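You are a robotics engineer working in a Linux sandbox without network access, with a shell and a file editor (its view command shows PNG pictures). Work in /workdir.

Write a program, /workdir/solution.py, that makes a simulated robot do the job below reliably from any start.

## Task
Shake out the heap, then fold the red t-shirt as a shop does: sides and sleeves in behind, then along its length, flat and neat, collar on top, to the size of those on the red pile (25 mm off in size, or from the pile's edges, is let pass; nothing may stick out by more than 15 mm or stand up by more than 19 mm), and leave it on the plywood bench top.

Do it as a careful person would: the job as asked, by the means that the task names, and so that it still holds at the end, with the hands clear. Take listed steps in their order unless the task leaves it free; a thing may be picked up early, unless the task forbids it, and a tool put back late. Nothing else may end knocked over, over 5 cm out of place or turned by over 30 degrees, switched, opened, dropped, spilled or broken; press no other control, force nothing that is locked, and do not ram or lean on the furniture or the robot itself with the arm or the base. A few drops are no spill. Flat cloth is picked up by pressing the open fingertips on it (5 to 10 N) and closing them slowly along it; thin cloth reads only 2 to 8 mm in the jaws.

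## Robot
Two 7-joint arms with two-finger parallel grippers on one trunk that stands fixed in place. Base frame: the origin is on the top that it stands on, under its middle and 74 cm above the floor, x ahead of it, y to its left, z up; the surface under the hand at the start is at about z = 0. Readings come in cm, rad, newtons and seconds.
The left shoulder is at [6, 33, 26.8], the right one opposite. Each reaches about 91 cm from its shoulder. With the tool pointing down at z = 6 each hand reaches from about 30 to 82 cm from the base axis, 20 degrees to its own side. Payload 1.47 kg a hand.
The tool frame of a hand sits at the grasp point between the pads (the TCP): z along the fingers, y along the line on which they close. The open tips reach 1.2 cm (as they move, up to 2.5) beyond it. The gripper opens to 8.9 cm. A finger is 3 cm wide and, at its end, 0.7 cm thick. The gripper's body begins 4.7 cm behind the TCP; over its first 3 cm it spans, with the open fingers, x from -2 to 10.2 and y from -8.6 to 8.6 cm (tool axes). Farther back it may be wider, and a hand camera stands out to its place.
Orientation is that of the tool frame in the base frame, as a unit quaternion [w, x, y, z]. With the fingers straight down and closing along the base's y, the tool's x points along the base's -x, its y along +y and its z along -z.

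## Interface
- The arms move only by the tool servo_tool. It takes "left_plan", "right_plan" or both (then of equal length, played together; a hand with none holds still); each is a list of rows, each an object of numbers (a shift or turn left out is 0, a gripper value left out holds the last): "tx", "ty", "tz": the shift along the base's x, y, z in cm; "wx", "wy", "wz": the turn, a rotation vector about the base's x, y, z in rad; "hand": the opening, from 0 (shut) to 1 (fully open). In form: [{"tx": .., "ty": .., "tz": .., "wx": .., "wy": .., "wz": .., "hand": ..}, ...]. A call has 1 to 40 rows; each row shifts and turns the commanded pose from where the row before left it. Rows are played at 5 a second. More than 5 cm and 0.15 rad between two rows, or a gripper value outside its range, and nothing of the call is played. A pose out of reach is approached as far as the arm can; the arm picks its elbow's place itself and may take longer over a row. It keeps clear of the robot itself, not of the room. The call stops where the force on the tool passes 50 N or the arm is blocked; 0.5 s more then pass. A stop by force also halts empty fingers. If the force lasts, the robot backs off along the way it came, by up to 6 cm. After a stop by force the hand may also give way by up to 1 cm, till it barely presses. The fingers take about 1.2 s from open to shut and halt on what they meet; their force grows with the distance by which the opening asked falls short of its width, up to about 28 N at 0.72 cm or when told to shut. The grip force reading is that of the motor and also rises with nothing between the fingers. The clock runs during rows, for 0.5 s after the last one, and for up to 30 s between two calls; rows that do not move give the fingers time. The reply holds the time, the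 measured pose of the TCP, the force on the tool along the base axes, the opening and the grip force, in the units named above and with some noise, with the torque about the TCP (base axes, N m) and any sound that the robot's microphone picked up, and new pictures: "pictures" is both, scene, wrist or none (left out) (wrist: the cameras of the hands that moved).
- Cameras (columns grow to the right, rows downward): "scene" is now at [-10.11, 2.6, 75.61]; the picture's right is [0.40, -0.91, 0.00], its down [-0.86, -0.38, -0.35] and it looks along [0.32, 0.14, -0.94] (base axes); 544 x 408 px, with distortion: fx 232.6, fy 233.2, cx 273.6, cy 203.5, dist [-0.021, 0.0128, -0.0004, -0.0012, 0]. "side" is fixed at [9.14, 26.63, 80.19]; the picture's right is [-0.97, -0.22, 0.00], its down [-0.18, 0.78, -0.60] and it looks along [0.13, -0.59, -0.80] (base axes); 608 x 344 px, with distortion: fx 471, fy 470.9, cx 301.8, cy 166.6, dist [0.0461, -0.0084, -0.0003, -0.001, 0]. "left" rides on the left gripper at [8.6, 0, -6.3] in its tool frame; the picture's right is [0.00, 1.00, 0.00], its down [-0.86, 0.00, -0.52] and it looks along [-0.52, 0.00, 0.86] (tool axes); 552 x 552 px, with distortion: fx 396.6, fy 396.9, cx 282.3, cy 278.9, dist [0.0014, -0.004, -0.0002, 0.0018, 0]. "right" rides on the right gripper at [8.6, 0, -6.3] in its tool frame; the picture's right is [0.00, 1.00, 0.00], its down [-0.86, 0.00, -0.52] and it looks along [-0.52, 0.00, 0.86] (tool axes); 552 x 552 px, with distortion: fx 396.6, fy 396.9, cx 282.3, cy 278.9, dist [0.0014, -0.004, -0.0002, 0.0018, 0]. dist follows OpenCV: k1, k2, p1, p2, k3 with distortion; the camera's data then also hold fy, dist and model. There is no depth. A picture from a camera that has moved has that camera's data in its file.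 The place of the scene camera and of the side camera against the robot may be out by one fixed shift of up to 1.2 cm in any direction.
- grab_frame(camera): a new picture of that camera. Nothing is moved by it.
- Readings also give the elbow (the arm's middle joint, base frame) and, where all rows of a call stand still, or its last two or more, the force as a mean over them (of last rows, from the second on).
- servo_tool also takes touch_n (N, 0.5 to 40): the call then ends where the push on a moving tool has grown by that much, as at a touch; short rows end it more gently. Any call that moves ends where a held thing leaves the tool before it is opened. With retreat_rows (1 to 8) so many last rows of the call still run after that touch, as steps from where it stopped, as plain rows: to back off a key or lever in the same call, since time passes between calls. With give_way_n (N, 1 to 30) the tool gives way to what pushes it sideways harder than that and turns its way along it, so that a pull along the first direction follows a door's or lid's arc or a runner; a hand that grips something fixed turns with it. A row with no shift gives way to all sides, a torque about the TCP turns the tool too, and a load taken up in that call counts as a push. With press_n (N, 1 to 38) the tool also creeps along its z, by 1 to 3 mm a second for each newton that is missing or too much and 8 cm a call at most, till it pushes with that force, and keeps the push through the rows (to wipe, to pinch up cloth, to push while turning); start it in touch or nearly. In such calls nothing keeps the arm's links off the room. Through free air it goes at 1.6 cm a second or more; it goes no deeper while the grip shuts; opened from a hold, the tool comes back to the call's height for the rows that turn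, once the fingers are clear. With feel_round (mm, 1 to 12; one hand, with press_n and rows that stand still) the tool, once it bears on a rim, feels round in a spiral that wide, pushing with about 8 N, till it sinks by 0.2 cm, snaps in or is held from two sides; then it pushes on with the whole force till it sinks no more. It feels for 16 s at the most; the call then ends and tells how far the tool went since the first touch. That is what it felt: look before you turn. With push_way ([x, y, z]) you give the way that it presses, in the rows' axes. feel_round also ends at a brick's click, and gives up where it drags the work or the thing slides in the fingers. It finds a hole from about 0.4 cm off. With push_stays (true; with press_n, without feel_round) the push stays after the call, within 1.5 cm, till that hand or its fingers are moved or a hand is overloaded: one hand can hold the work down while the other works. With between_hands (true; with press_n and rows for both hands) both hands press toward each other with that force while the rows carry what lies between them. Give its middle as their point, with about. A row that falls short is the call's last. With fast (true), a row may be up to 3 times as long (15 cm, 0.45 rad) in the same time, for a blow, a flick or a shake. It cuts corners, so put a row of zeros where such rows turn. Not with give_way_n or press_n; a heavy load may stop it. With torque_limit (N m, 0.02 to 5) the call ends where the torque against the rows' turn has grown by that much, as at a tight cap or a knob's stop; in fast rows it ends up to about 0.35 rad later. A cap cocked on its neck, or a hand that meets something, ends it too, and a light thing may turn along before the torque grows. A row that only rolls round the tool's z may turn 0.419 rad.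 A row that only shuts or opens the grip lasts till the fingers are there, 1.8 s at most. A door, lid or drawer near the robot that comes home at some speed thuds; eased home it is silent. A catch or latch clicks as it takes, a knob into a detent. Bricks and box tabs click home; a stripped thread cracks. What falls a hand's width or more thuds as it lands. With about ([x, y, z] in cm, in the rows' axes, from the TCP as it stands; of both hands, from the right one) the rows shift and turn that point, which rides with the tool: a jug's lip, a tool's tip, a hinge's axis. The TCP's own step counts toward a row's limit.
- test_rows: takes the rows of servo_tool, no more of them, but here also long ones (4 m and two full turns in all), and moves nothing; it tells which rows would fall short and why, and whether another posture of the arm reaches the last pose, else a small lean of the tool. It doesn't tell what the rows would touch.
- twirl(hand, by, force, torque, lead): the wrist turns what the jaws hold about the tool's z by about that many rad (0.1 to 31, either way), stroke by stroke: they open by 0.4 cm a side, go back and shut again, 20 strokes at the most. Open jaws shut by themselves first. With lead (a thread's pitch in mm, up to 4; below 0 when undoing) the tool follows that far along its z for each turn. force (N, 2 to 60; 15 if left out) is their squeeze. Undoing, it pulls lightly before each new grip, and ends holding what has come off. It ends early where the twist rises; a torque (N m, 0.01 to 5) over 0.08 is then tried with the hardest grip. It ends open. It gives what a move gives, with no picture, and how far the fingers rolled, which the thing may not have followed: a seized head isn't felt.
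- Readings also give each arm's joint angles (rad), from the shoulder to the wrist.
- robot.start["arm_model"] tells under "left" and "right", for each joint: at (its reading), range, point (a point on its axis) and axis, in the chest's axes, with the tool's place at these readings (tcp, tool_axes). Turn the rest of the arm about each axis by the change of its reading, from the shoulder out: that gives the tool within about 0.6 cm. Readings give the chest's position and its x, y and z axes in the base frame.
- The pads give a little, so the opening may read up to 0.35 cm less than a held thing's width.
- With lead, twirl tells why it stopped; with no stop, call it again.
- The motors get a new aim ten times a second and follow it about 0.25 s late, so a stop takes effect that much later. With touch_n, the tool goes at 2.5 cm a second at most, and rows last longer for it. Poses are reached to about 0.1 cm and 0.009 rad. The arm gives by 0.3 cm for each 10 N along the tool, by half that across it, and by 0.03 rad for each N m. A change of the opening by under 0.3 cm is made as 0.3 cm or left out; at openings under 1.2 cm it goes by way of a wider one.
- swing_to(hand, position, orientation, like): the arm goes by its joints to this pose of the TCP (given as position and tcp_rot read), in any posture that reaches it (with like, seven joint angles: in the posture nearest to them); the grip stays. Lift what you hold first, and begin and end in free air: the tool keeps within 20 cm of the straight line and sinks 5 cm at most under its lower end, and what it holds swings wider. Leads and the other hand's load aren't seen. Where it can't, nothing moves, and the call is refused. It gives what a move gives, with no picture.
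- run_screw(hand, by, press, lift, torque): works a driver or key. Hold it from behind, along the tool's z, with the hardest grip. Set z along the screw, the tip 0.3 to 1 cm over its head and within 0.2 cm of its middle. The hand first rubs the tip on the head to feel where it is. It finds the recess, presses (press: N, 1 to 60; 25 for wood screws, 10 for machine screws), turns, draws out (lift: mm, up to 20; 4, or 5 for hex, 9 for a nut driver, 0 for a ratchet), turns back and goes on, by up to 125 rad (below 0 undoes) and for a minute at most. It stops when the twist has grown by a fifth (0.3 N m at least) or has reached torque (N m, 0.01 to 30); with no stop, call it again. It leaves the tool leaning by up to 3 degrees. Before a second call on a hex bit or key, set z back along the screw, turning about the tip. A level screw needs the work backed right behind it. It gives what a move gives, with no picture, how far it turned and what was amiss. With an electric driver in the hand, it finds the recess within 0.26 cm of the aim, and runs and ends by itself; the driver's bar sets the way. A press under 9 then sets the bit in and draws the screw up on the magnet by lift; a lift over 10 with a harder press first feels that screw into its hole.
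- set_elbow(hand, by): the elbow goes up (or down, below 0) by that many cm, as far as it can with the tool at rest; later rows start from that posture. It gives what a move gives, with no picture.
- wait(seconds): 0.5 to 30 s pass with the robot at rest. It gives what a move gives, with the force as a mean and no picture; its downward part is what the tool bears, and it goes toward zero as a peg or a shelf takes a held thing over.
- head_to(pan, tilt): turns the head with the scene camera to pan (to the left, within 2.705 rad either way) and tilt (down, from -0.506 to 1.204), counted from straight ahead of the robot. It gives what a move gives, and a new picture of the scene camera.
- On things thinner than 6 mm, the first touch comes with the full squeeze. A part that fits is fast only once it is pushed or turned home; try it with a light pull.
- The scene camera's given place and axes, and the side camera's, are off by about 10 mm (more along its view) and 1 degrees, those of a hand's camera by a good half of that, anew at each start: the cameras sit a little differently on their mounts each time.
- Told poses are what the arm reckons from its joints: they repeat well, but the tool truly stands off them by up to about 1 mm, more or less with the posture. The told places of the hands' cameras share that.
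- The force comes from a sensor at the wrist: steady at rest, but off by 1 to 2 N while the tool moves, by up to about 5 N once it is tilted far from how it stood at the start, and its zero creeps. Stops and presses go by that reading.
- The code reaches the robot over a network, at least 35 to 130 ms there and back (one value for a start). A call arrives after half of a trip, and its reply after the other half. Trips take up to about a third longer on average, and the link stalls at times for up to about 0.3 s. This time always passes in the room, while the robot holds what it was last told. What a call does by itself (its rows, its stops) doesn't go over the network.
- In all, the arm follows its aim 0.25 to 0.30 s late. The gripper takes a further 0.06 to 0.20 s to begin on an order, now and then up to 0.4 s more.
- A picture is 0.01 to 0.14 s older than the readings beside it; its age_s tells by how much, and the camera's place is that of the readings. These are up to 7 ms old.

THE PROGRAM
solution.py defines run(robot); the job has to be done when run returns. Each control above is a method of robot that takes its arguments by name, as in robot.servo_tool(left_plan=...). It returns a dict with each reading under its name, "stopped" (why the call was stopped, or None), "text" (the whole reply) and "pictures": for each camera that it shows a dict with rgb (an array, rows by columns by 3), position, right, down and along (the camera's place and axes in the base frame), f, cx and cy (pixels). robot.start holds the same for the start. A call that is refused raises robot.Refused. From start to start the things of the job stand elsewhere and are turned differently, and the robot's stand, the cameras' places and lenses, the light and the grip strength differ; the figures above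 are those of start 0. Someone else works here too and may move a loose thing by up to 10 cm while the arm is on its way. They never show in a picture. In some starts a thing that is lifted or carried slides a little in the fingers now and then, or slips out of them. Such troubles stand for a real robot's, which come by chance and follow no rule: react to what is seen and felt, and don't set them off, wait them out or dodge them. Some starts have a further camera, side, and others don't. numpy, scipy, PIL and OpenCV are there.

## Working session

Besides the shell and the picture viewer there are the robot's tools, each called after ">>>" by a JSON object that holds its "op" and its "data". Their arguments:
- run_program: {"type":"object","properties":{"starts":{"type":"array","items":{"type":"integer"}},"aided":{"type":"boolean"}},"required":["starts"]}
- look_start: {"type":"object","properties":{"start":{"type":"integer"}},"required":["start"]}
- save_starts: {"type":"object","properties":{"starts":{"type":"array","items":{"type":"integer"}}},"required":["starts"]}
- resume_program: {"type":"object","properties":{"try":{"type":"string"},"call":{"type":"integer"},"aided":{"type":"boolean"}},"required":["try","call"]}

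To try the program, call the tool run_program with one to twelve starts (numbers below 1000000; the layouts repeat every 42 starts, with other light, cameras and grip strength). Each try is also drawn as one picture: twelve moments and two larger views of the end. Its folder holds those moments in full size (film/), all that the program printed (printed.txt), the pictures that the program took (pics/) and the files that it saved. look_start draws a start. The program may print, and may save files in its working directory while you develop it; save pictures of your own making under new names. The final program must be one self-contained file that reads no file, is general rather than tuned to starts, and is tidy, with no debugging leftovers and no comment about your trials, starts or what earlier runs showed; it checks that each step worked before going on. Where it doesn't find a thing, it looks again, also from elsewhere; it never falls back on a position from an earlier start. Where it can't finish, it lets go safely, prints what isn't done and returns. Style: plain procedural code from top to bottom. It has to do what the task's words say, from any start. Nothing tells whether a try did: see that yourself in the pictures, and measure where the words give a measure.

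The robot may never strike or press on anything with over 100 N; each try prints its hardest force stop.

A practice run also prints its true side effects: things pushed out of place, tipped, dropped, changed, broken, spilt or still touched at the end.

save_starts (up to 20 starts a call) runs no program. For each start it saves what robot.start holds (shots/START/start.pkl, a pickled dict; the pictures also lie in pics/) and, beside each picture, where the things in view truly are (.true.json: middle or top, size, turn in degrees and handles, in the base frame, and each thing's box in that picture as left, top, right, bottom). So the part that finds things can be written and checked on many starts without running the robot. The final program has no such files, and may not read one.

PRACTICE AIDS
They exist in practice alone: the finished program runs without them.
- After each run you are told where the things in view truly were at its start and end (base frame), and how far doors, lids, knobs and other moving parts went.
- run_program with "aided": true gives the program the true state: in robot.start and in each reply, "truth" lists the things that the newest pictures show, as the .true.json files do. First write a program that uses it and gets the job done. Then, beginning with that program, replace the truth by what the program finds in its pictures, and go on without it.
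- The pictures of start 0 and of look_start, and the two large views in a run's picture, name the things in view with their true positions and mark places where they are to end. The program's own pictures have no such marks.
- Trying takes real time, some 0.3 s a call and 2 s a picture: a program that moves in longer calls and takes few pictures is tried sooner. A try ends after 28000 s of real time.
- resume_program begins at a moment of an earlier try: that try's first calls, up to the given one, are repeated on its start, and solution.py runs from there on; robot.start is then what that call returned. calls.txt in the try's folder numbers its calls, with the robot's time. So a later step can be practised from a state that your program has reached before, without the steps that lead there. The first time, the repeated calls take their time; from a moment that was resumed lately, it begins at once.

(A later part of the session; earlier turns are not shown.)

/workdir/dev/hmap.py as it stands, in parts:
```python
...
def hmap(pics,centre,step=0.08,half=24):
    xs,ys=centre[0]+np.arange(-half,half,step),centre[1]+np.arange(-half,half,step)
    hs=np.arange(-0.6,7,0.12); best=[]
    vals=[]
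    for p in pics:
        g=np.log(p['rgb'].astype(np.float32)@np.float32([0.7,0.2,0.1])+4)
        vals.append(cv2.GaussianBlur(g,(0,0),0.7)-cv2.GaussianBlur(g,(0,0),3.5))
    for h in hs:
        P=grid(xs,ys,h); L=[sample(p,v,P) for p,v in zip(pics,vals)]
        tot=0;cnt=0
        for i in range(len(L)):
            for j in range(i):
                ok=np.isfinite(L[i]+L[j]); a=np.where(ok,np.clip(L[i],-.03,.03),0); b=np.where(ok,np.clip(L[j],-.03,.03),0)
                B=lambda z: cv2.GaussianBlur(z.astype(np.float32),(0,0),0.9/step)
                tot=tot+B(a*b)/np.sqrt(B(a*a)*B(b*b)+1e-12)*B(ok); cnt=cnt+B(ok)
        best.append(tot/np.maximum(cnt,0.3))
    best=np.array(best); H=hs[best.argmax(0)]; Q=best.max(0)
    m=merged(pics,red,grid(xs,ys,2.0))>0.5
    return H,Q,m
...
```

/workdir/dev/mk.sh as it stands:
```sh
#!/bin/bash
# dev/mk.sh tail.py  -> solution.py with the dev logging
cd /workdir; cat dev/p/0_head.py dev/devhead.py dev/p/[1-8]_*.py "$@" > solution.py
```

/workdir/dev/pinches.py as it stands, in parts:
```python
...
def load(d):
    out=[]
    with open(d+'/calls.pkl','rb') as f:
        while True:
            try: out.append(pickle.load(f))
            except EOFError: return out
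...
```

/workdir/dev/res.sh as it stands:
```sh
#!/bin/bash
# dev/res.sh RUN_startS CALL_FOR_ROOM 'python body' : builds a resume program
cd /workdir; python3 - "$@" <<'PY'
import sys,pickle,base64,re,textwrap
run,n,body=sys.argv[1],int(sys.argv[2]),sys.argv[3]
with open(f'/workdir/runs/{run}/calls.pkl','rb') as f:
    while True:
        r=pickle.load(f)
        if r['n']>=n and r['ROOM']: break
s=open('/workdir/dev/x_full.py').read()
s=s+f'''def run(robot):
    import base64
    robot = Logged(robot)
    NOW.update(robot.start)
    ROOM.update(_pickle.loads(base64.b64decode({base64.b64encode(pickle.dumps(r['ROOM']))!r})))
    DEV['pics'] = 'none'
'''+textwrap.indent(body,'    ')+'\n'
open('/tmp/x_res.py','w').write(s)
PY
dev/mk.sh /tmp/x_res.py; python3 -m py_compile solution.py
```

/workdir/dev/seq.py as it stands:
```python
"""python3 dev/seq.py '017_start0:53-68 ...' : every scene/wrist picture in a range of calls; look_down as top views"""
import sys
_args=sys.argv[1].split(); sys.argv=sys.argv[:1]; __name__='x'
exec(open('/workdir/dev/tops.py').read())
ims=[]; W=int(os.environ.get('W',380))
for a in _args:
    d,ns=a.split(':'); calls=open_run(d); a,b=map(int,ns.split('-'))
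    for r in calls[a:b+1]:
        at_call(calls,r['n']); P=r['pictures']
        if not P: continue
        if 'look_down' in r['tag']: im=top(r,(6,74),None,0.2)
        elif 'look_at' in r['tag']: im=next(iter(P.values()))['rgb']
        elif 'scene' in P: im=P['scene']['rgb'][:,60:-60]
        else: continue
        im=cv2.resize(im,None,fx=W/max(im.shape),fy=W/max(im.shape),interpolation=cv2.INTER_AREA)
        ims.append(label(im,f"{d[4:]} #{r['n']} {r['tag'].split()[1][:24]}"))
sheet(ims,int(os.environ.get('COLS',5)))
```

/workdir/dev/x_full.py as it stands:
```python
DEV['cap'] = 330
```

```bash
cd /workdir; cat /tmp/mock_all.txt | cut -c1-150 | head -150; cat shots/2/pics/*scene*.true.json | python3 -c "
import json,sys
d=json.load(sys.stdin)
for t in d['things']: print(t)
print({k:v for k,v in d.items() if k!='things'})"
```

```text
== 0
The t-shirt is folded.
#43 [    6 cpu 5.9] 107.5 13rows look_at<take_trailing<spread  WARN {r walls: 2.6} 
#58 [    8 cpu 7.9] 145.1 13rows carry<turn_over<fold_sides  WARN {r short: 5.1} 
  !! {arms: (0.1, 23)} of 40
#70 [   10 cpu 9.8] 186.3 40rows pat_flat<fold_shirt  WARN {l clash: 2.8, r clash: 2.8} 
#86 [   10 cpu 10.6] 220.0 2rows tidy_up   
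== 1
The t-shirt is folded.
#44 [    6 cpu 6.0] 111.8 13rows look_at<take_trailing<spread  WARN {r walls: 2.6} 
#59 [    8 cpu 8.1] 149.8 13rows carry<turn_over<fold_sides  WARN {r short: 4.9} 
  !! {arms: (0.2, 23)} of 40
#71 [   10 cpu 10.0] 190.8 40rows pat_flat<fold_shirt  WARN {l clash: 3.0, r clash: 3.0} 
#73 [   10 cpu 10.2] 198.0 12rows look_down<find_shirt<pat_flat  WARN {l clash: 2.2, r clash: 2.2} 
#87 [   11 cpu 10.9] 225.3 3rows tidy_up   
== 2
The t-shirt is folded.
#15 [    1 cpu 0.9] 29.2 13rows carry_basket<move_basket<prepare  WARN {r shirt/11: 3.0} 
#16 [    1 cpu 0.9] 30.0 1rows carry_basket<move_basket<prepare  WARN {r shirt/11: 3.0} 
#17 [    1 cpu 1.1] 35.6 25rows carry_basket<move_basket<prepare  WARN {r shirt/11: 3.0} 
#27 [    2 cpu 2.7] 59.6 35rows look_at<take_trailing<take_lowest  WARN {r short: 15.5} 
#44 [    6 cpu 6.2] 109.4 13rows look_at<take_trailing<spread  WARN {r walls: 2.7} 
#59 [    8 cpu 8.3] 147.4 13rows carry<turn_over<fold_sides  WARN {r short: 5.0} 
  !! {arms: (0.2, 32)} of 40
#71 [   10 cpu 10.2] 188.6 40rows pat_flat<fold_shirt  WARN {l clash: 3.0, r clash: 3.0} 
#73 [   10 cpu 10.4] 195.8 12rows look_down<find_shirt<pat_flat  WARN {l clash: 2.7, r clash: 2.7} 
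#88 [   11 cpu 11.2] 225.0 4rows tidy_up   
== 3
The t-shirt is folded.
#27 [    3 cpu 2.8] 60.2 35rows look_at<take_trailing<take_lowest  WARN {r short: 4.4} 
#44 [    6 cpu 6.4] 112.0 13rows look_at<take_trailing<spread  WARN {r walls: 2.6} 
#59 [    8 cpu 8.4] 150.0 13rows carry<turn_over<fold_sides  WARN {r short: 4.8} 
  !! {arms: (0.2, 23)} of 40
#73 [   10 cpu 10.5] 193.6 40rows pat_flat<fold_shirt  WARN {l clash: 3.0, r clash: 3.0} 
#76 [   10 cpu 10.7] 202.3 12rows look_down<find_shirt<pat_flat  WARN {l clash: 2.2, r clash: 2.2} 
#90 [   11 cpu 11.5] 229.4 3rows tidy_up   
== 4
The t-shirt is folded.
#44 [    6 cpu 5.9] 111.2 13rows look_at<take_trailing<spread  WARN {r walls: 2.6} 
#59 [    8 cpu 7.9] 149.2 13rows carry<turn_over<fold_sides  WARN {r short: 4.9} 
#71 [   10 cpu 9.8] 189.8 40rows pat_flat<fold_shirt  WARN {l clash: 2.6, r clash: 2.6} 
#86 [   10 cpu 10.6] 222.4 3rows tidy_up   
== 5
The t-shirt is folded.
  !! {arms: (0.1, 8)} of 12
#40 [    4 cpu 4.6] 94.2 12rows pinch<spread<fold_shirt  WARN {l clash: 3.3, r clash: 3.3} 
#43 [    5 cpu 5.4] 105.6 14rows carry<spread<fold_shirt  WARN {l pole/5: 1.7, l pole/7: 2.7} 
  !! {left short: (0.1, 13)} of 14
#52 [    6 cpu 6.4] 126.9 14rows look_down<find_shirt<look_at_spread  WARN {l short: 3.3} 
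#69 [    8 cpu 8.4] 174.9 14rows look_down<find_shirt<fold_length  WARN {l basket/12: 1.5, r basket/12: 1.6} 
  !! {arms: (1.3, 4)} of 18
#72 [    9 cpu 8.9] 188.5 18rows look_down<find_shirt<pat_flat  WARN {l clash: 5.1, r clash: 5.1} 
#86 [    9 cpu 9.4] 214.0 5rows tidy_up   
== 6
The t-shirt is folded.
#43 [    5 cpu 5.2] 106.6 13rows carry<spread<fold_shirt  WARN {l pole/5: 2.1} 
  !! {left short: (0.1, 2)} of 13
#51 [    6 cpu 6.2] 124.9 13rows carry<spread<fold_shirt  WARN {l short: 3.7} 
#69 [    8 cpu 8.2] 174.9 13rows look_down<find_shirt<fold_length  WARN {l basket/12: 1.4, r basket/12: 1.1} 
#70 [    8 cpu 8.5] 183.5 40rows pat_flat<fold_shirt  WARN {l pole/3: 1.1} 
  !! {arms: (0.0, 4)} of 15
#72 [    8 cpu 8.7] 189.1 15rows look_down<find_shirt<pat_flat  WARN {l clash: 2.6, r clash: 2.6} 
#87 [    9 cpu 9.3] 215.3 5rows tidy_up   
== 7
The t-shirt is folded.
#27 [    2 cpu 2.2] 59.0 35rows look_at<take_trailing<take_lowest  WARN {r short: 9.7} 
#44 [    5 cpu 5.3] 110.8 13rows look_at<take_trailing<spread  WARN {r walls: 2.6} 
#59 [    7 cpu 7.1] 148.8 13rows carry<turn_over<fold_sides  WARN {r short: 4.8} 
  !! {arms: (0.2, 19)} of 40
#71 [    9 cpu 8.8] 189.6 40rows pat_flat<fold_shirt  WARN {l clash: 2.8, r clash: 2.8} 
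#87 [    9 cpu 9.6] 223.7 3rows tidy_up   
== 8
The t-shirt is folded.
#45 [    5 cpu 5.3] 111.1 13rows look_at<take_trailing<spread  WARN {r walls: 2.6} 
#60 [    7 cpu 7.1] 148.9 13rows carry<turn_over<fold_sides  WARN {r short: 5.0} 
  !! {arms: (0.2, 32)} of 40
#72 [    9 cpu 8.8] 190.1 40rows pat_flat<fold_shirt  WARN {l clash: 3.0, r clash: 3.0} 
#74 [    9 cpu 8.9] 197.7 12rows look_down<find_shirt<pat_flat  WARN {l clash: 2.9, r clash: 2.9} 
#88 [    9 cpu 9.6] 224.8 4rows tidy_up   
== 9
The t-shirt is folded.
  !! {arms: (0.1, 23)} of 40
#67 [    9 cpu 9.4] 180.6 40rows pat_flat<fold_shirt  WARN {l clash: 2.9, r clash: 2.9} 
  !! {right short: (16.5, 21)} of 24
#77 [   10 cpu 10.0] 205.4 24rows carry_basket<move_basket<tidy_up  WARN {r short: 21.4} 
  !! {right short: (10.6, 0)} of 5
#79 [   10 cpu 10.1] 208.5 10rows carry_basket<move_basket<tidy_up  WARN {r short: 12.2} 
  !! {right short: (14.1, 5)} of 6
#81 [   10 cpu 10.1] 211.8 6rows carry_basket<move_basket<tidy_up  WARN {r short: 15.9} 
#85 [   10 cpu 10.3] 219.5 2rows tidy_up   
== 10
The t-shirt is folded.
#27 [    2 cpu 2.5] 59.2 35rows look_at<take_trailing<take_lowest  WARN {r short: 9.8} 
#44 [    5 cpu 5.7] 111.0 13rows look_at<take_trailing<spread  WARN {r walls: 2.6} 
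#59 [    7 cpu 7.6] 149.0 13rows carry<turn_over<fold_sides  WARN {r short: 5.1} 
  !! {arms: (0.2, 23)} of 40
#71 [    9 cpu 9.4] 190.0 40rows pat_flat<fold_shirt  WARN {l clash: 3.0, r clash: 3.0} 
#73 [    9 cpu 9.6] 197.2 12rows look_down<find_shirt<pat_flat  WARN {l clash: 2.2, r clash: 2.2} 
#87 [   10 cpu 10.3] 224.3 3rows tidy_up   
== 11
The t-shirt is folded.
#15 [    1 cpu 0.8] 29.0 13rows carry_basket<move_basket<prepare  WARN {l shirt/10: 3.2} 
#16 [    1 cpu 0.8] 29.8 1rows carry_basket<move_basket<prepare  WARN {l shirt/10: 3.2} 
#17 [    1 cpu 1.0] 34.6 21rows carry_basket<move_basket<prepare  WARN {l shirt/12: 1.0} 
  !! {arms: (0.1, 6)} of 40
#70 [    9 cpu 8.9] 187.9 40rows pat_flat<fold_shirt  WARN {l clash: 4.4, r clash: 4.4} 
#87 [    9 cpu 9.6] 221.3 2rows tidy_up   
== 12
The t-shirt is folded.
#43 [    5 cpu 5.1] 107.5 13rows look_at<take_trailing<spread  WARN {r walls: 2.6} 
#58 [    7 cpu 6.8] 145.3 13rows carry<turn_over<fold_sides  WARN {r short: 5.1} 
#67 [    8 cpu 7.9] 170.6 12rows pinch<fold_length<fold_shirt  WARN {l clash: 2.2, r clash: 2.2} 
#69 [    8 cpu 8.1] 175.4 12rows carry<fold_length<fold_shirt  WARN {l short: 7.1, l pole/3: 5.0} 
  !! {arms: (0.2, 19)} of 40
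#72 [    8 cpu 8.5] 191.1 40rows pat_flat<fold_shirt  WARN {l clash: 3.0, r clash: 3.0} 
#88 [    9 cpu 9.3] 226.0 2rows tidy_up   
== 13
The t-shirt is folded.
  !! {arms: (0.1, 23)} of 40
#67 [    9 cpu 9.0] 179.4 40rows pat_flat<fold_shirt  WARN {l clash: 2.9, r clash: 2.9} 
#83 [   10 cpu 9.9] 213.1 3rows tidy_up   
== 14
The t-shirt is folded.
#43 [    6 cpu 5.8] 107.7 13rows look_at<take_trailing<spread  WARN {r walls: 2.7} 
#58 [    7 cpu 7.8] 145.7 13rows carry<turn_over<fold_sides  WARN {r short: 4.9} 
  !! {arms: (0.2, 32)} of 40
#70 [    9 cpu 9.7] 186.9 40rows pat_flat<fold_shirt  WARN {l clash: 3.0, r clash: 3.0} 
  !! {arms: (0.1, 4)} of 12
#72 [   10 cpu 9.9] 194.5 12rows look_down<find_shirt<pat_flat  WARN {l clash: 3.1, r clash: 3.1} 
#86 [   10 cpu 10.5] 220.6 3rows tidy_up   
== 15
The t-shirt is folded.
#26 [    2 cpu 2.5] 57.3 37rows look_at<take_trailing<take_lowest  WARN {r walls: 2.5} 
#42 [    5 cpu 5.5] 103.9 12rows carry<spread<fold_shirt  WARN {l pole/5: 1.8, l pole/7: 2.2} 
#43 [    5 cpu 5.6] 107.1 13rows look_at<take_trailing<spread  WARN {r walls: 1.1} 
#59 [    7 cpu 7.4] 147.7 12rows look_down<find_shirt<look_at_spread  WARN {r short: 3.4} 
#71 [    9 cpu 8.8] 181.3 16rows look_down<find_shirt<fold_length  WARN {l clash: 2.4, r clash: 2.4} 
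  !! {arms: (0.2, 28)} of 40
#73 [    9 cpu 9.1] 193.4 40rows pat_flat<fold_shirt  WARN {l clash: 3.0, r clash: 3.0} 
#75 [    9 cpu 9.3] 201.0 12rows look_down<find_shirt<pat_flat  WARN {l clash: 2.9, r clash: 2.9} 
#89 [   10 cpu 9.8] 227.5 3rows tidy_up   
== 16
The t-shirt is folded.
#43 [    5 cpu 5.1] 102.5 24rows carry<spread<fold_shirt  WARN {r pole/3: 1.1} 
#85 [    9 cpu 9.3] 210.0 5rows tidy_up   
== 17
The t-shirt is folded.
#24 [    1 cpu 1.4] 48.5 13rows pinch<pick_up<shake_out  WARN {r walls: 0.8} 
#41 [    5 cpu 5.1] 103.8 12rows carry<spread<fold_shirt  WARN {l pole/5: 1.1, l pole/7: 2.0} 
#42 [    5 cpu 5.2] 106.6 11rows look_at<take_trailing<spread  WARN {r walls: 0.9} 
{'name': 'plywood bench top', 'top': [34.0, -27.0, 0.0], 'size': [138.0, 78.0], 'yaw': -90.0}
{'name': 'red t-shirt', 'centre': [19.4, -11.6, 4.6], 'corners': [[10.7, -20.2, 6.8], [28.9, -21.8, 1.5], [27.4, -2.1, 0.5], [14.8, 0.1, 1.0]], 'top_z': 14.1, 'own_corners': [[29.2, -15.9, 0.2], [26.0, -14.0, 0.2], [29.0, -7.7, 3.0], [28.9, -9.0, 0.4]], 'lies_open': 0.12, 'neck': [13.5, -9.5, 7.9], 'box': [291, 185, 379, 257]}
{'name': 'washing basket', 'centre': [33.4, 15.3, 4.3], 'size': [30.0, 23.0, 8.5], 'yaw': 176.0, 'tilt': 0, 'foot_top_z': [0.0, 8.5], 'box': [201, 106, 302, 215]}
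{'name': 'folded red t-shirt', 'centre': [16.5, -68.6, 3.7], 'size': [28.6, 37.2, 2.0], 'yaw': -83.0, 'tilt': 0, 'foot_top_z': [2.8, 4.7], 'box': [505, 291, 546, 339]}
{'name': 'folded red t-shirt', 'centre': [18.0, -67.3, 1.7], 'size': [28.6, 37.2, 2.0], 'yaw': -86.0, 'tilt': 0, 'foot_top_z': [0.4, 3.0], 'box': [496, 294, 519, 331]}
{'name': 'shirt board', 'centre': [17.2, -68.1, 0.4], 'size': [30.0, 37.0, 0.8], 'yaw': -84.0, 'tilt': 0, 'foot_top_z': [0.0, 0.8], 'box': [490, 202, 527, 336]}
{'time_s': 0.0}
```

```bash
cd /workdir; export OPENBLAS_NUM_THREADS=1; grep -E "^#|^    [lr] " runs/024_start2/log.txt | cut -c1-90 | sed -n 4,40p; python3 dev/hmap.py 025_start2:8 025_start2:12 025_start2:16 023_start2:5 024_start2:14 018_start2:10 2>&1 | tail -8
```

```text
#1 [   13 cpu 0.4] 214.8 11rows    
    l [32.76, -18.18, 3.63] F [0.8, -0.1, 0.7] w 1.99/0.0 q [0.5, 0.7, 0.8, 1.8, -1.0, 0.9
    r [54.96, -18.2, 3.55] F [0.2, -0.2, 0.3] w 2.04/0.2 q [0.0, 0.4, 0.3, 2.1, -0.2, 0.6,
#2 [   24 cpu 0.4] 216.1 set_elbow    
    l [32.79, -18.16, 3.66] F [0.5, 0.1, 0.7] w 1.99/0.0 q [0.8, 0.6, 0.3, 1.9, -0.6, 0.7,
#3 [   36 cpu 0.5] 217.3 3rows    
    l [32.85, -18.44, 3.18] F [-0.01, 0.56, 6.23] w 2.09/1.1 q [0.8, 0.6, 0.3, 1.9, -0.6, 
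    r [55.15, -18.15, 2.99] F [-1.36, -0.55, 6.45] w 2.04/0.2 q [0.0, 0.5, 0.3, 2.1, -0.2,
#4 [   47 cpu 0.5] 219.0 5rows    
    l [32.8, -18.2, 12.52] F [0.52, 0.11, 0.56] w 1.99/0.0 q [0.8, 0.4, 0.4, 1.8, -0.5, 0.
    r [54.93, -18.26, 12.35] F [-0.39, -0.03, 0.32] w 2.04/0.1 q [0.0, 0.3, 0.3, 2.0, -0.1
#5 [   52 cpu 0.5] 221.3 8rows   WARN {'l clash': 7.8, 'r clash': 7.8} 
    r [46.84, -16.15, 3.7] F [-0.6, 0.0, 0.4] w 2.04/0.1 q [0.1, 0.4, 0.3, 2.1, -0.0, 0.8,
#6 [   64 cpu 0.5] 222.5 3rows   WARN {'l clash': 6.9, 'r clash': 6.9} 
    r [47.03, -16.09, 3.23] F [-3.02, -0.54, 9.49] w 2.04/0.5 q [0.1, 0.4, 0.3, 2.1, -0.1,
#7 [   72 cpu 0.5] 224.2 5rows   WARN {'l clash': 12.0, 'r clash': 12.0} 
    r [46.86, -16.2, 12.55] F [-0.46, -0.29, 0.05] w 2.04/0.0 q [0.0, 0.2, 0.3, 2.1, 0.0, 
#8 [   79 cpu 0.6] 226.7 9rows   WARN {'l clash': 2.6, 'r clash': 2.6} 
    l [32.63, -37.32, 3.88] F [1.5, -0.6, 1.7] w 1.99/0.1 q [1.2, 1.2, 0.3, 0.8, -0.7, 1.0
    r [55.08, -37.17, 3.56] F [-0.8, 0.2, 3.3] w 2.04/0.6 q [-0.2, 0.4, 0.1, 2.2, -0.1, 0.
#9 [   91 cpu 0.6] 228.0 3rows    
    l [32.71, -37.44, 3.6] F [1.19, 0.26, 6.08] w 2.04/0.5 q [1.2, 1.2, 0.3, 0.8, -0.7, 1.
#10 [  103 cpu 0.6] 229.7 5rows   WARN {'l clash': 5.2, 'r clash': 5.2} 
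    l [32.6, -37.25, 12.91] F [0.83, 0.0, 0.46] w 1.99/0.1 q [1.2, 1.1, 0.3, 0.8, -0.6, 1.
    r [55.07, -37.16, 12.83] F [-0.38, -0.01, 0.39] w 2.04/0.1 q [-0.2, 0.2, 0.1, 2.1, -0.
#11 [  112 cpu 0.7] 231.9 8rows    
    l [32.95, -23.41, 4.02] F [0.0, 1.0, 7.3] w 2.04/0.1 q [0.9, 0.7, 0.3, 1.6, -0.6, 0.8,
    r [55.25, -23.16, 3.76] F [-1.8, -0.6, 8.6] w 1.99/0.1 q [0.0, 0.4, 0.2, 2.1, -0.1, 0.
#12 [  129 cpu 0.7] 233.2 3rows    
    l [32.96, -23.47, 3.94] F [-0.09, 1.49, 9.3] w 2.09/1.3 q [0.9, 0.7, 0.3, 1.6, -0.6, 0
    r [55.29, -23.15, 3.69] F [-3.05, -0.76, 11.04] w 2.04/0.0 q [0.0, 0.4, 0.2, 2.1, -0.1
#13 [  142 cpu 0.7] 234.9 5rows   WARN {'l clash': 5.2, 'r clash': 5.2} 
    l [32.9, -23.23, 13.21] F [0.51, 0.45, 0.65] w 1.99/0.1 q [0.9, 0.6, 0.4, 1.6, -0.5, 1
    r [55.03, -23.17, 13.15] F [-0.44, -0.2, 0.27] w 2.04/0.1 q [-0.0, 0.2, 0.2, 2.1, -0.1
#14 [  148 cpu 0.8] 239.6 18rows look_down<find_shirt  WARN {'l clash': 8.3, 'r clash': 8.
    l [34.18, 4.99, 58.13] F [0.9, -0.5, 0.0] w 3.53/0.0 q [0.4, -0.2, 0.5, 1.2, -0.2, 1.8
    r [34.34, -38.72, 58.08] F [0.4, -0.1, -0.3] w 3.53/0.0 q [-0.1, -0.6, -0.1, 1.6, 0.1,
025_start2 true top 2.8 centre [40.7, 2.0, 0.6] cover 0.7167190661779266 pct [-0.6, 1.32, 1.92, 5.04, 6.96, 6.96] bench 0.12
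025_start2 true top 4.9 centre [40.9, -23.0, 1.5] cover 0.7623233356982753 pct [0.36, 2.76, 4.08, 5.88, 6.96, 6.96] bench 0.6
025_start2 true top 4.3 centre [40.9, -23.2, 1.3] cover 0.9013907717025657 pct [0.48, 2.52, 3.84, 5.16, 6.96, 6.96] bench 0.4800000000000001
023_start2 true top 4.2 centre [43.2, -24.2, 1.3] cover 0.6868358205183285 pct [-0.6, 0.96, 3.24, 4.32, 6.12, 6.96] bench 0.4800000000000001
024_start2 true top 3.7 centre [43.3, -24.1, 1.2] cover 0.8227910921255144 pct [-0.24, 1.08, 2.76, 3.6, 4.32, 6.6] bench 0.36
018_start2 true top 3.8 centre [42.4, -20.2, 1.1] cover 0.5650395708291284 pct [0.36, 2.04, 3.36, 6.24, 6.96, 6.96] bench 0.7199999999999999
```

View /workdir/dev/t.png

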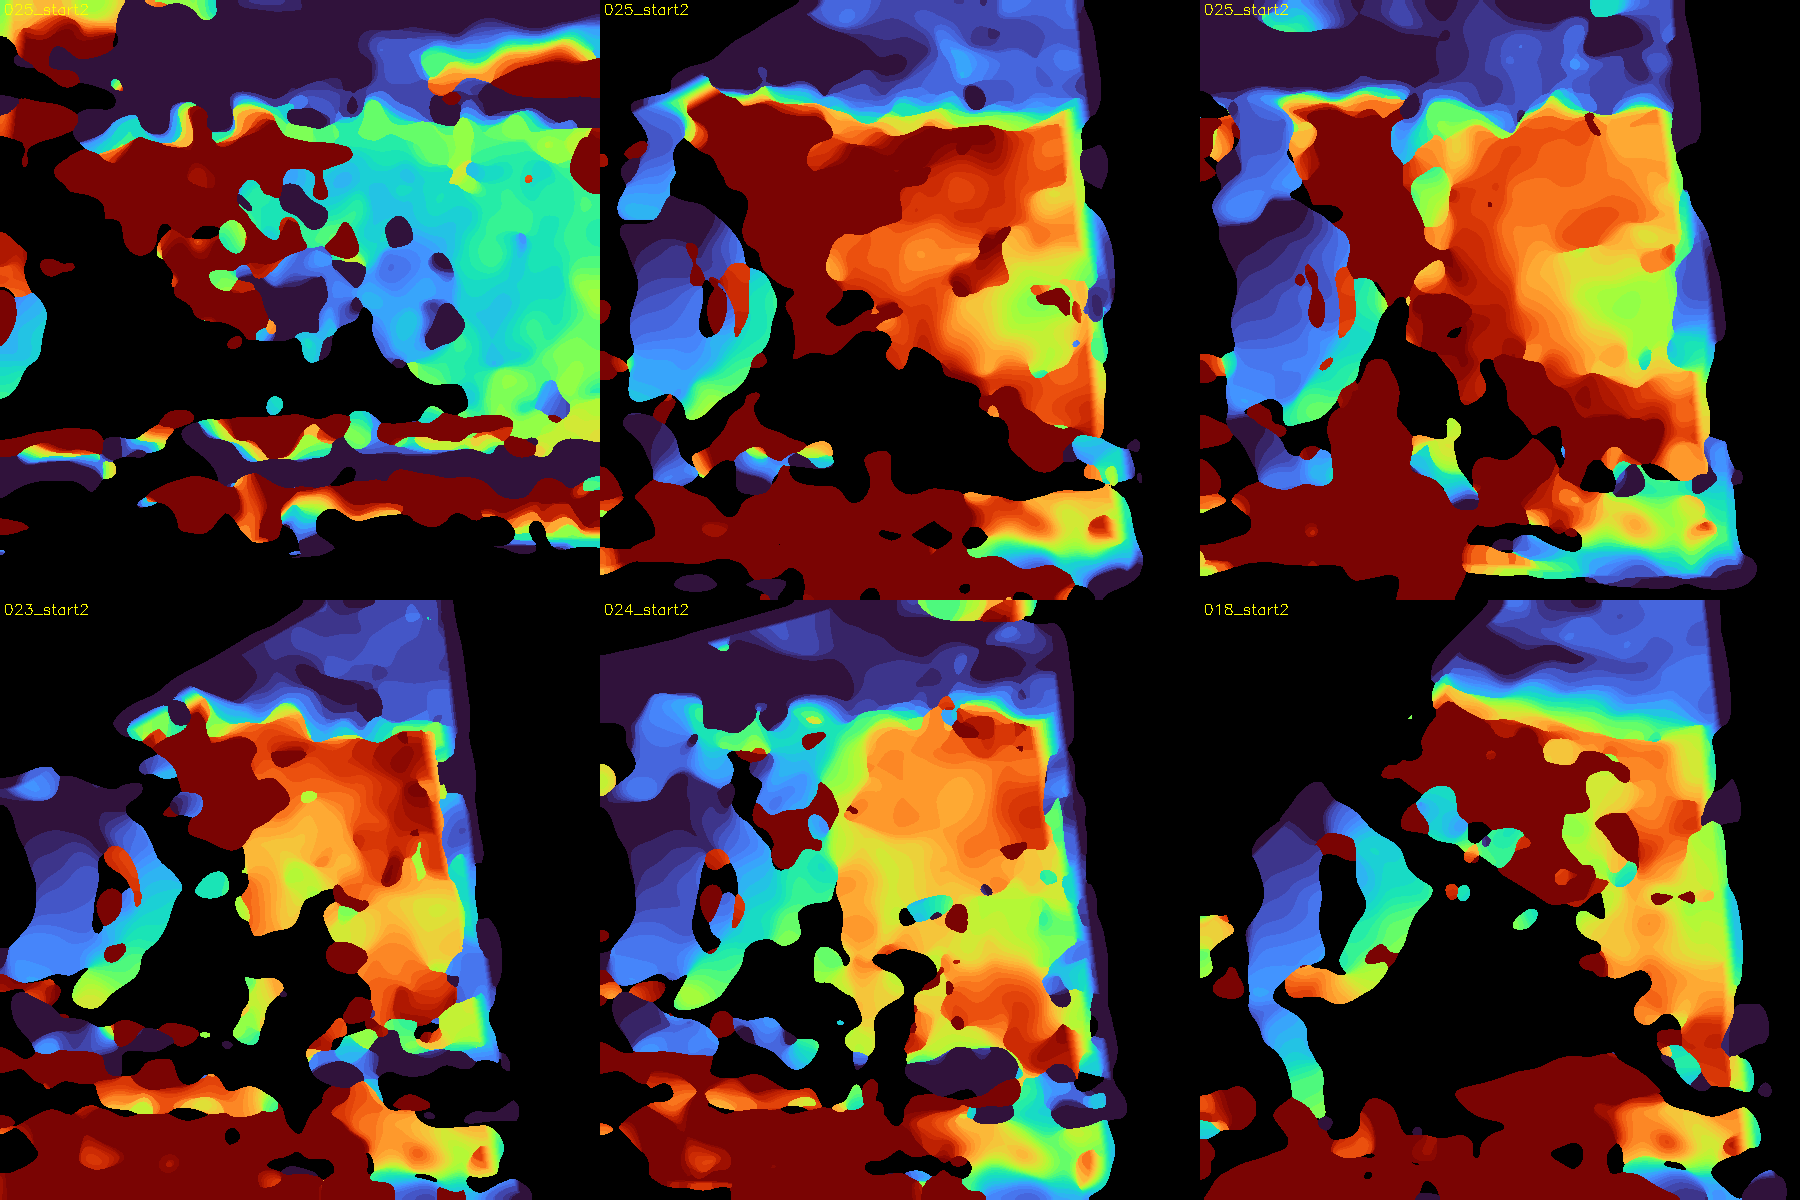

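```bash
cd /workdir; dev/res.sh 023_start2 5 "def hm():
    p,R=view_pose('right',(44.0,-21.0,44.0),(44.5,-21.0,0))
    move(robot,{'left':rest_pose('left')},{'right':(p+[0,-5,0],R),'open':{'right':0.0}},pictures='wrist')
    for d in ([0,5,0],[5,0,0]): move(robot,{'right':(p+d,R),'rows':3},{},pictures='wrist')
def pats(places,z=0.7):
    for pl in places:
        poses=pinch_poses({h:(q,1j) for h,q in pl.items()},1.0)[0]
        poses={h:(p+(z-0.7)*UP,R) for h,(p,R) in poses.items()}
        above={h:(p+5.5*UP,R) for h,(p,R) in poses.items()}
        move(robot,dict(above,open=dict.fromkeys(HANDS,3.0)),dict(poses,step=3.0),{})
        move(robot,dict(above,step=6.0),pictures='scene')
hm()
pats([{'left':x-38j,'right':x+22-38j} for x in (32,35)])
pats([{'left':x-32j,'right':x+22-32j} for x in (32,35)])
pats([{'left':x-26j,'right':x+22-26j} for x in (32,35)])
pats([{'left':x-20j,'right':x+22-20j} for x in (32,35)])
move(robot,{'left':shifted('left',[0,15,15])})
hm()
pats([{'right':x+1j*y} for x in (49,44,39) for y in (-38,-30,-22)])
hm()"
```

```text
(no output)
```

>>> {"op": "resume_program", "data": {"try": "023_start2", "call": 65, "aided": true}}

```text
start 2: the program ran to its end; ended at 283 s after 44 calls; force stops 0; side effects: shirt basket was pushed out of place; picture: runs/026_start2/film.png
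truly, at the start (base frame, cm): plywood bench top top [34.0, -27.0, 0.0], turned -90.0 degrees; red t-shirt middle [19.4, -11.6, 4.6], its own corners (two of the hem, then the upper outer ends) [[29.2, -15.9, 0.2], [26.0, -14.0, 0.2], [29.0, -7.7, 3.0], [28.9, -9.0, 0.4]], the middle of its top edge [13.5, -9.5, 7.9], 12% lying open; washing basket middle [33.4, 15.3, 4.3], turned 176.0 degrees; folded red t-shirt middle [16.5, -68.6, 3.7], turned -83.0 degrees; folded red t-shirt middle [18.0, -67.3, 1.7], turned -86.0 degrees; shirt board middle [17.2, -68.1, 0.4], turned -84.0 degrees
truly, at the end (base frame, cm): plywood bench top top [34.0, -27.0, 0.0], turned -90.0 degrees; red t-shirt middle [43.3, -24.3, 1.1], its own corners (two of the hem, then the upper outer ends) [[35.8, -28.7, 0.1], [47.9, -26.9, 0.1], [37.9, -14.7, 0.1], [50.6, -17.2, 0.5]], the middle of its top edge [43.2, -3.9, 0.2], 32% lying open
```

```bash
cd /workdir; export OPENBLAS_NUM_THREADS=1; awk '/^#/{l=$1" "$6} /^    [lr] /{a=a" "$1" "$2$3$4" "$8} /^    T/{match($0,/top [0-9.]+/); print l, a, substr($0,RSTART,RLENGTH); a=""} /^#/{a=""}' runs/026_start2/log.txt | cut -c1-120; grep -n " hm" runs/026_start2/log.txt | cut -c1-60
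```

```text
#0 211.1  l [31.72,5.0,58.15] 0.2] r [32.56,-39.33,58.02] -0.1] top 4.2
#1 214.2  l [42.94,31.01,34.01] -0.1] r [42.33,-31.69,35.29] -0.5] top 4.2
#2 215.7  r [42.41,-21.75,35.15] -0.1] top 4.2
#3 218.0  r [47.54,-26.74,35.13] -0.3] top 4.2
#5 222.8  l [32.53,-38.13,8.52] 0.1] r [53.91,-37.95,8.28] 0.2] top 4.0
#7 227.0  l [34.69,-38.03,9.33] 0.3] r [56.92,-37.98,8.4] -0.1] top 4.0
#9 230.3  l [31.95,-31.82,7.72] 0.5] r [53.01,-32.05,8.45] 0.2] top 3.9
#11 234.3  l [35.75,-31.77,8.23] 0.2] r [56.84,-31.98,8.29] -0.1] top 3.8
#13 238.2  l [31.92,-25.9,8.0] 0.1] r [52.97,-26.05,8.3] -0.4] top 3.5
#15 241.5  l [35.74,-25.76,8.39] 0.8] r [56.09,-26.02,8.57] -0.2] top 3.5
#17 244.8  l [31.96,-19.76,8.12] 0.3] r [53.04,-19.99,8.44] 0.0] top 3.5
#19 247.9  l [35.69,-19.93,8.57] 0.1] r [56.13,-19.95,8.67] -0.2] top 3.6
#21 251.9  l [43.03,31.0,33.92] 0.3] r [38.83,-23.04,35.07] 0.2] top 3.6
#22 253.6  r [38.89,-13.02,35.21] -0.2] top 3.6
#23 255.1  r [43.94,-18.1,35.13] 0.2] top 3.6
#25 258.0  r [48.24,-37.98,8.88] 0.3] top 3.5
#27 260.4  r [47.97,-30.01,8.33] -0.2] top 3.5
#29 262.8  r [48.04,-22.05,8.39] -0.5] top 3.5
#31 265.3  r [43.25,-37.99,8.91] -0.3] top 3.5
#33 267.6  r [43.05,-30.04,8.5] -0.8] top 3.5
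#35 270.1  r [43.12,-22.14,8.6] -0.4] top 3.5
#37 272.8  r [38.23,-37.96,8.96] -0.4] top 3.5
#39 275.3  r [38.14,-30.14,8.6] -0.1] top 3.5
#41 277.6  r [38.07,-22.06,8.53] -0.1] top 3.5
#42 279.9  r [38.94,-23.14,35.19] 0.1] top 3.5
#43 281.5  r [38.9,-12.91,35.04] 0.2] top 3.5
#44 283.0  r [43.92,-18.12,35.16] 0.1] top 3.5
5:#1 [    4 cpu 0.3] 214.2 8rows hm   
9:#2 [    7 cpu 0.4] 215.7 4rows hm   
12:#3 [   10 cpu 0.4] 218.0 4rows hm   
74:#21 [  155 cpu 0.9] 251.9 9rows hm   
78:#22 [  157 cpu 1.0] 253.6 4rows hm   
81:#23 [  159 cpu 1.0] 255.1 4rows hm   
129:#42 [  277 cpu 1.5] 279.9 4rows hm   
132:#43 [  279 cpu 1.5] 281.5 4rows hm   
135:#44 [  281 cpu 1.6] 283.0 4rows hm   
```

```bash
cd /workdir; export OPENBLAS_NUM_THREADS=1; sed -i 's/0.9\/step/0.6\/step/' dev/hmap.py; python3 dev/hmap.py 026_start2:1,2,3 026_start2:21,22,23 026_start2:42,43,44 2>&1 | tail -8
```

```text
026_start2 true top 4.2 centre [43.2, -24.2, 1.3] cover 0.9730220225760364 pct [0.48, 1.08, 2.16, 3.12, 3.6, 4.2] bench 0.12
026_start2 true top 3.6 centre [43.3, -24.3, 1.1] cover 0.976281754757273 pct [0.36, 1.2, 1.92, 2.76, 3.12, 3.6] bench 0.24
026_start2 true top 3.5 centre [43.3, -24.3, 1.1] cover 0.9736664159910009 pct [0.24, 0.96, 1.68, 2.52, 3.0, 3.6] bench 0.12
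```

View /workdir/dev/t.png

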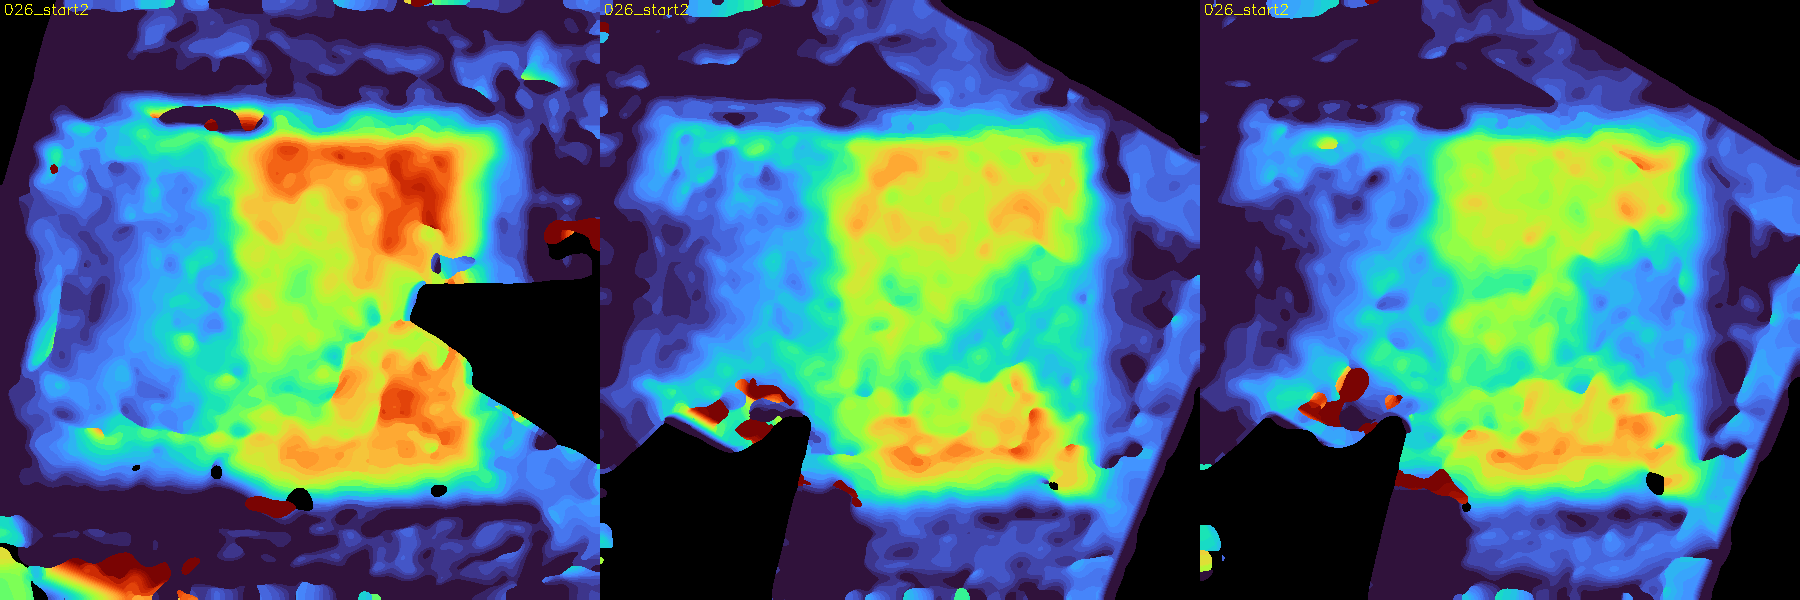

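```bash
cd /workdir; export OPENBLAS_NUM_THREADS=1; for r in runs/0{18,19,20,21,22,23,24,25,26}_*; do echo $r $(stat -c %y $r/film.png | cut -c12-19) $(grep '^#' $r/log.txt | tail -1 | cut -c1-24); done; tail -5 runs/025_start2/calls.txt | cut -c1-100; cat dev/tops.py | tail -32; python3 dev/seq.py '021_start2:6-10'
```

```text
runs/018_start2 00:00:00 #10 [ 263 cpu 1.8] 211.
runs/019_start2 00:00:00 #14 [ 365 cpu 2.2] 228.
runs/020_start2 00:00:00 #10 [ 252 cpu 1.6] 207.
runs/021_start2 00:00:00 #10 [ 251 cpu 1.2] 207.
runs/022_start2 00:00:00 #12 [ 227 cpu 1.6] 209.
runs/023_start2 00:00:00 #6 [ 126 cpu 1.0] 214.6
runs/024_start2 00:00:00 #14 [ 148 cpu 0.8] 239.
runs/025_start2 00:00:00 #16 [ 301 cpu 2.0] 234.
runs/026_start2 00:00:00 #44 [ 281 cpu 1.6] 283.
66 215.4 s servo_tool
67 224.4 s servo_tool
68 228.9 s servo_tool
69 230.2 s set_elbow
70 234.8 s servo_tool
"""python3 dev/tops.py RUN 'start:call,call ...' | start:@tagpart  -> top views"""
exec(open('/workdir/dev/replay.py').read())
def top(r,xr=(10,76),yr=None,step=0.2,z=0.5,cams=('left','right')):
    ps=[p for c,p in r['pictures'].items() if c in cams]
    c=r['T']['centre'][1] if r['T'] else np.mean([p['position'][1] for p in ps])
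    yr=yr or (c+42,c-42)
    pts=grid(np.arange(xr[1],xr[0],-step),np.arange(yr[0],yr[1],-step),z)
    L=np.array([np.dstack([sample(p,p['rgb'][...,k].astype(np.float32),pts) for k in range(3)]) for p in ps])
    d=np.array([np.linalg.norm(pts-np.array(p['position']),axis=-1) for p in ps])+1e3*np.isnan(L[...,0])
    im=np.nan_to_num(np.take_along_axis(L,d.argmin(0)[None,...,None],0)[0]); im=np.ascontiguousarray((255*(im/255)**0.7).astype(np.uint8))
    if r['T']:
        for nm,q in zip(['H0','H1','S1','S0','N'],r['T']['own_corners']+[r['T']['neck']]):
            u=(int((yr[0]-q[1])/step),int((xr[1]-q[0])/step)); cv2.circle(im,u,2,(0,255,255),-1); cv2.putText(im,nm,(u[0]+3,u[1]),0,0.35,(0,255,255),1)
    return im
if __name__=='__main__':
    run_=sys.argv[1]; ims=[]
    for a in sys.argv[2].split():
        s,w=a.split(':'); calls=open_run(f'{run_}_start{s}')
        ns=[r['n'] for r in calls if w[1:] in r['tag'] and ('left' in r['pictures'] or 'right' in r['pictures'])] if w[0]=='@' else [int(x) for x in w.split(',')]
        if w[0]=='@': ns=ns[int(os.environ.get('SKIP',0)):]
        for n in ns:
            r=calls[n]; at_call(calls,n)
            if os.environ.get('CAM'): ims+=[label(r['pictures'][c]['rgb'],f'{s} #{n} {c} {r["tag"]}') for c in os.environ['CAM'].split(',') if c in r['pictures']]
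            else: ims.append(label(top(r,step=float(os.environ.get('STEP',0.2))),f'{s} #{n} {r["tag"]}'))
    sheet(ims,int(os.environ.get('COLS',4)),scale=float(os.environ.get('SC',1)))
```

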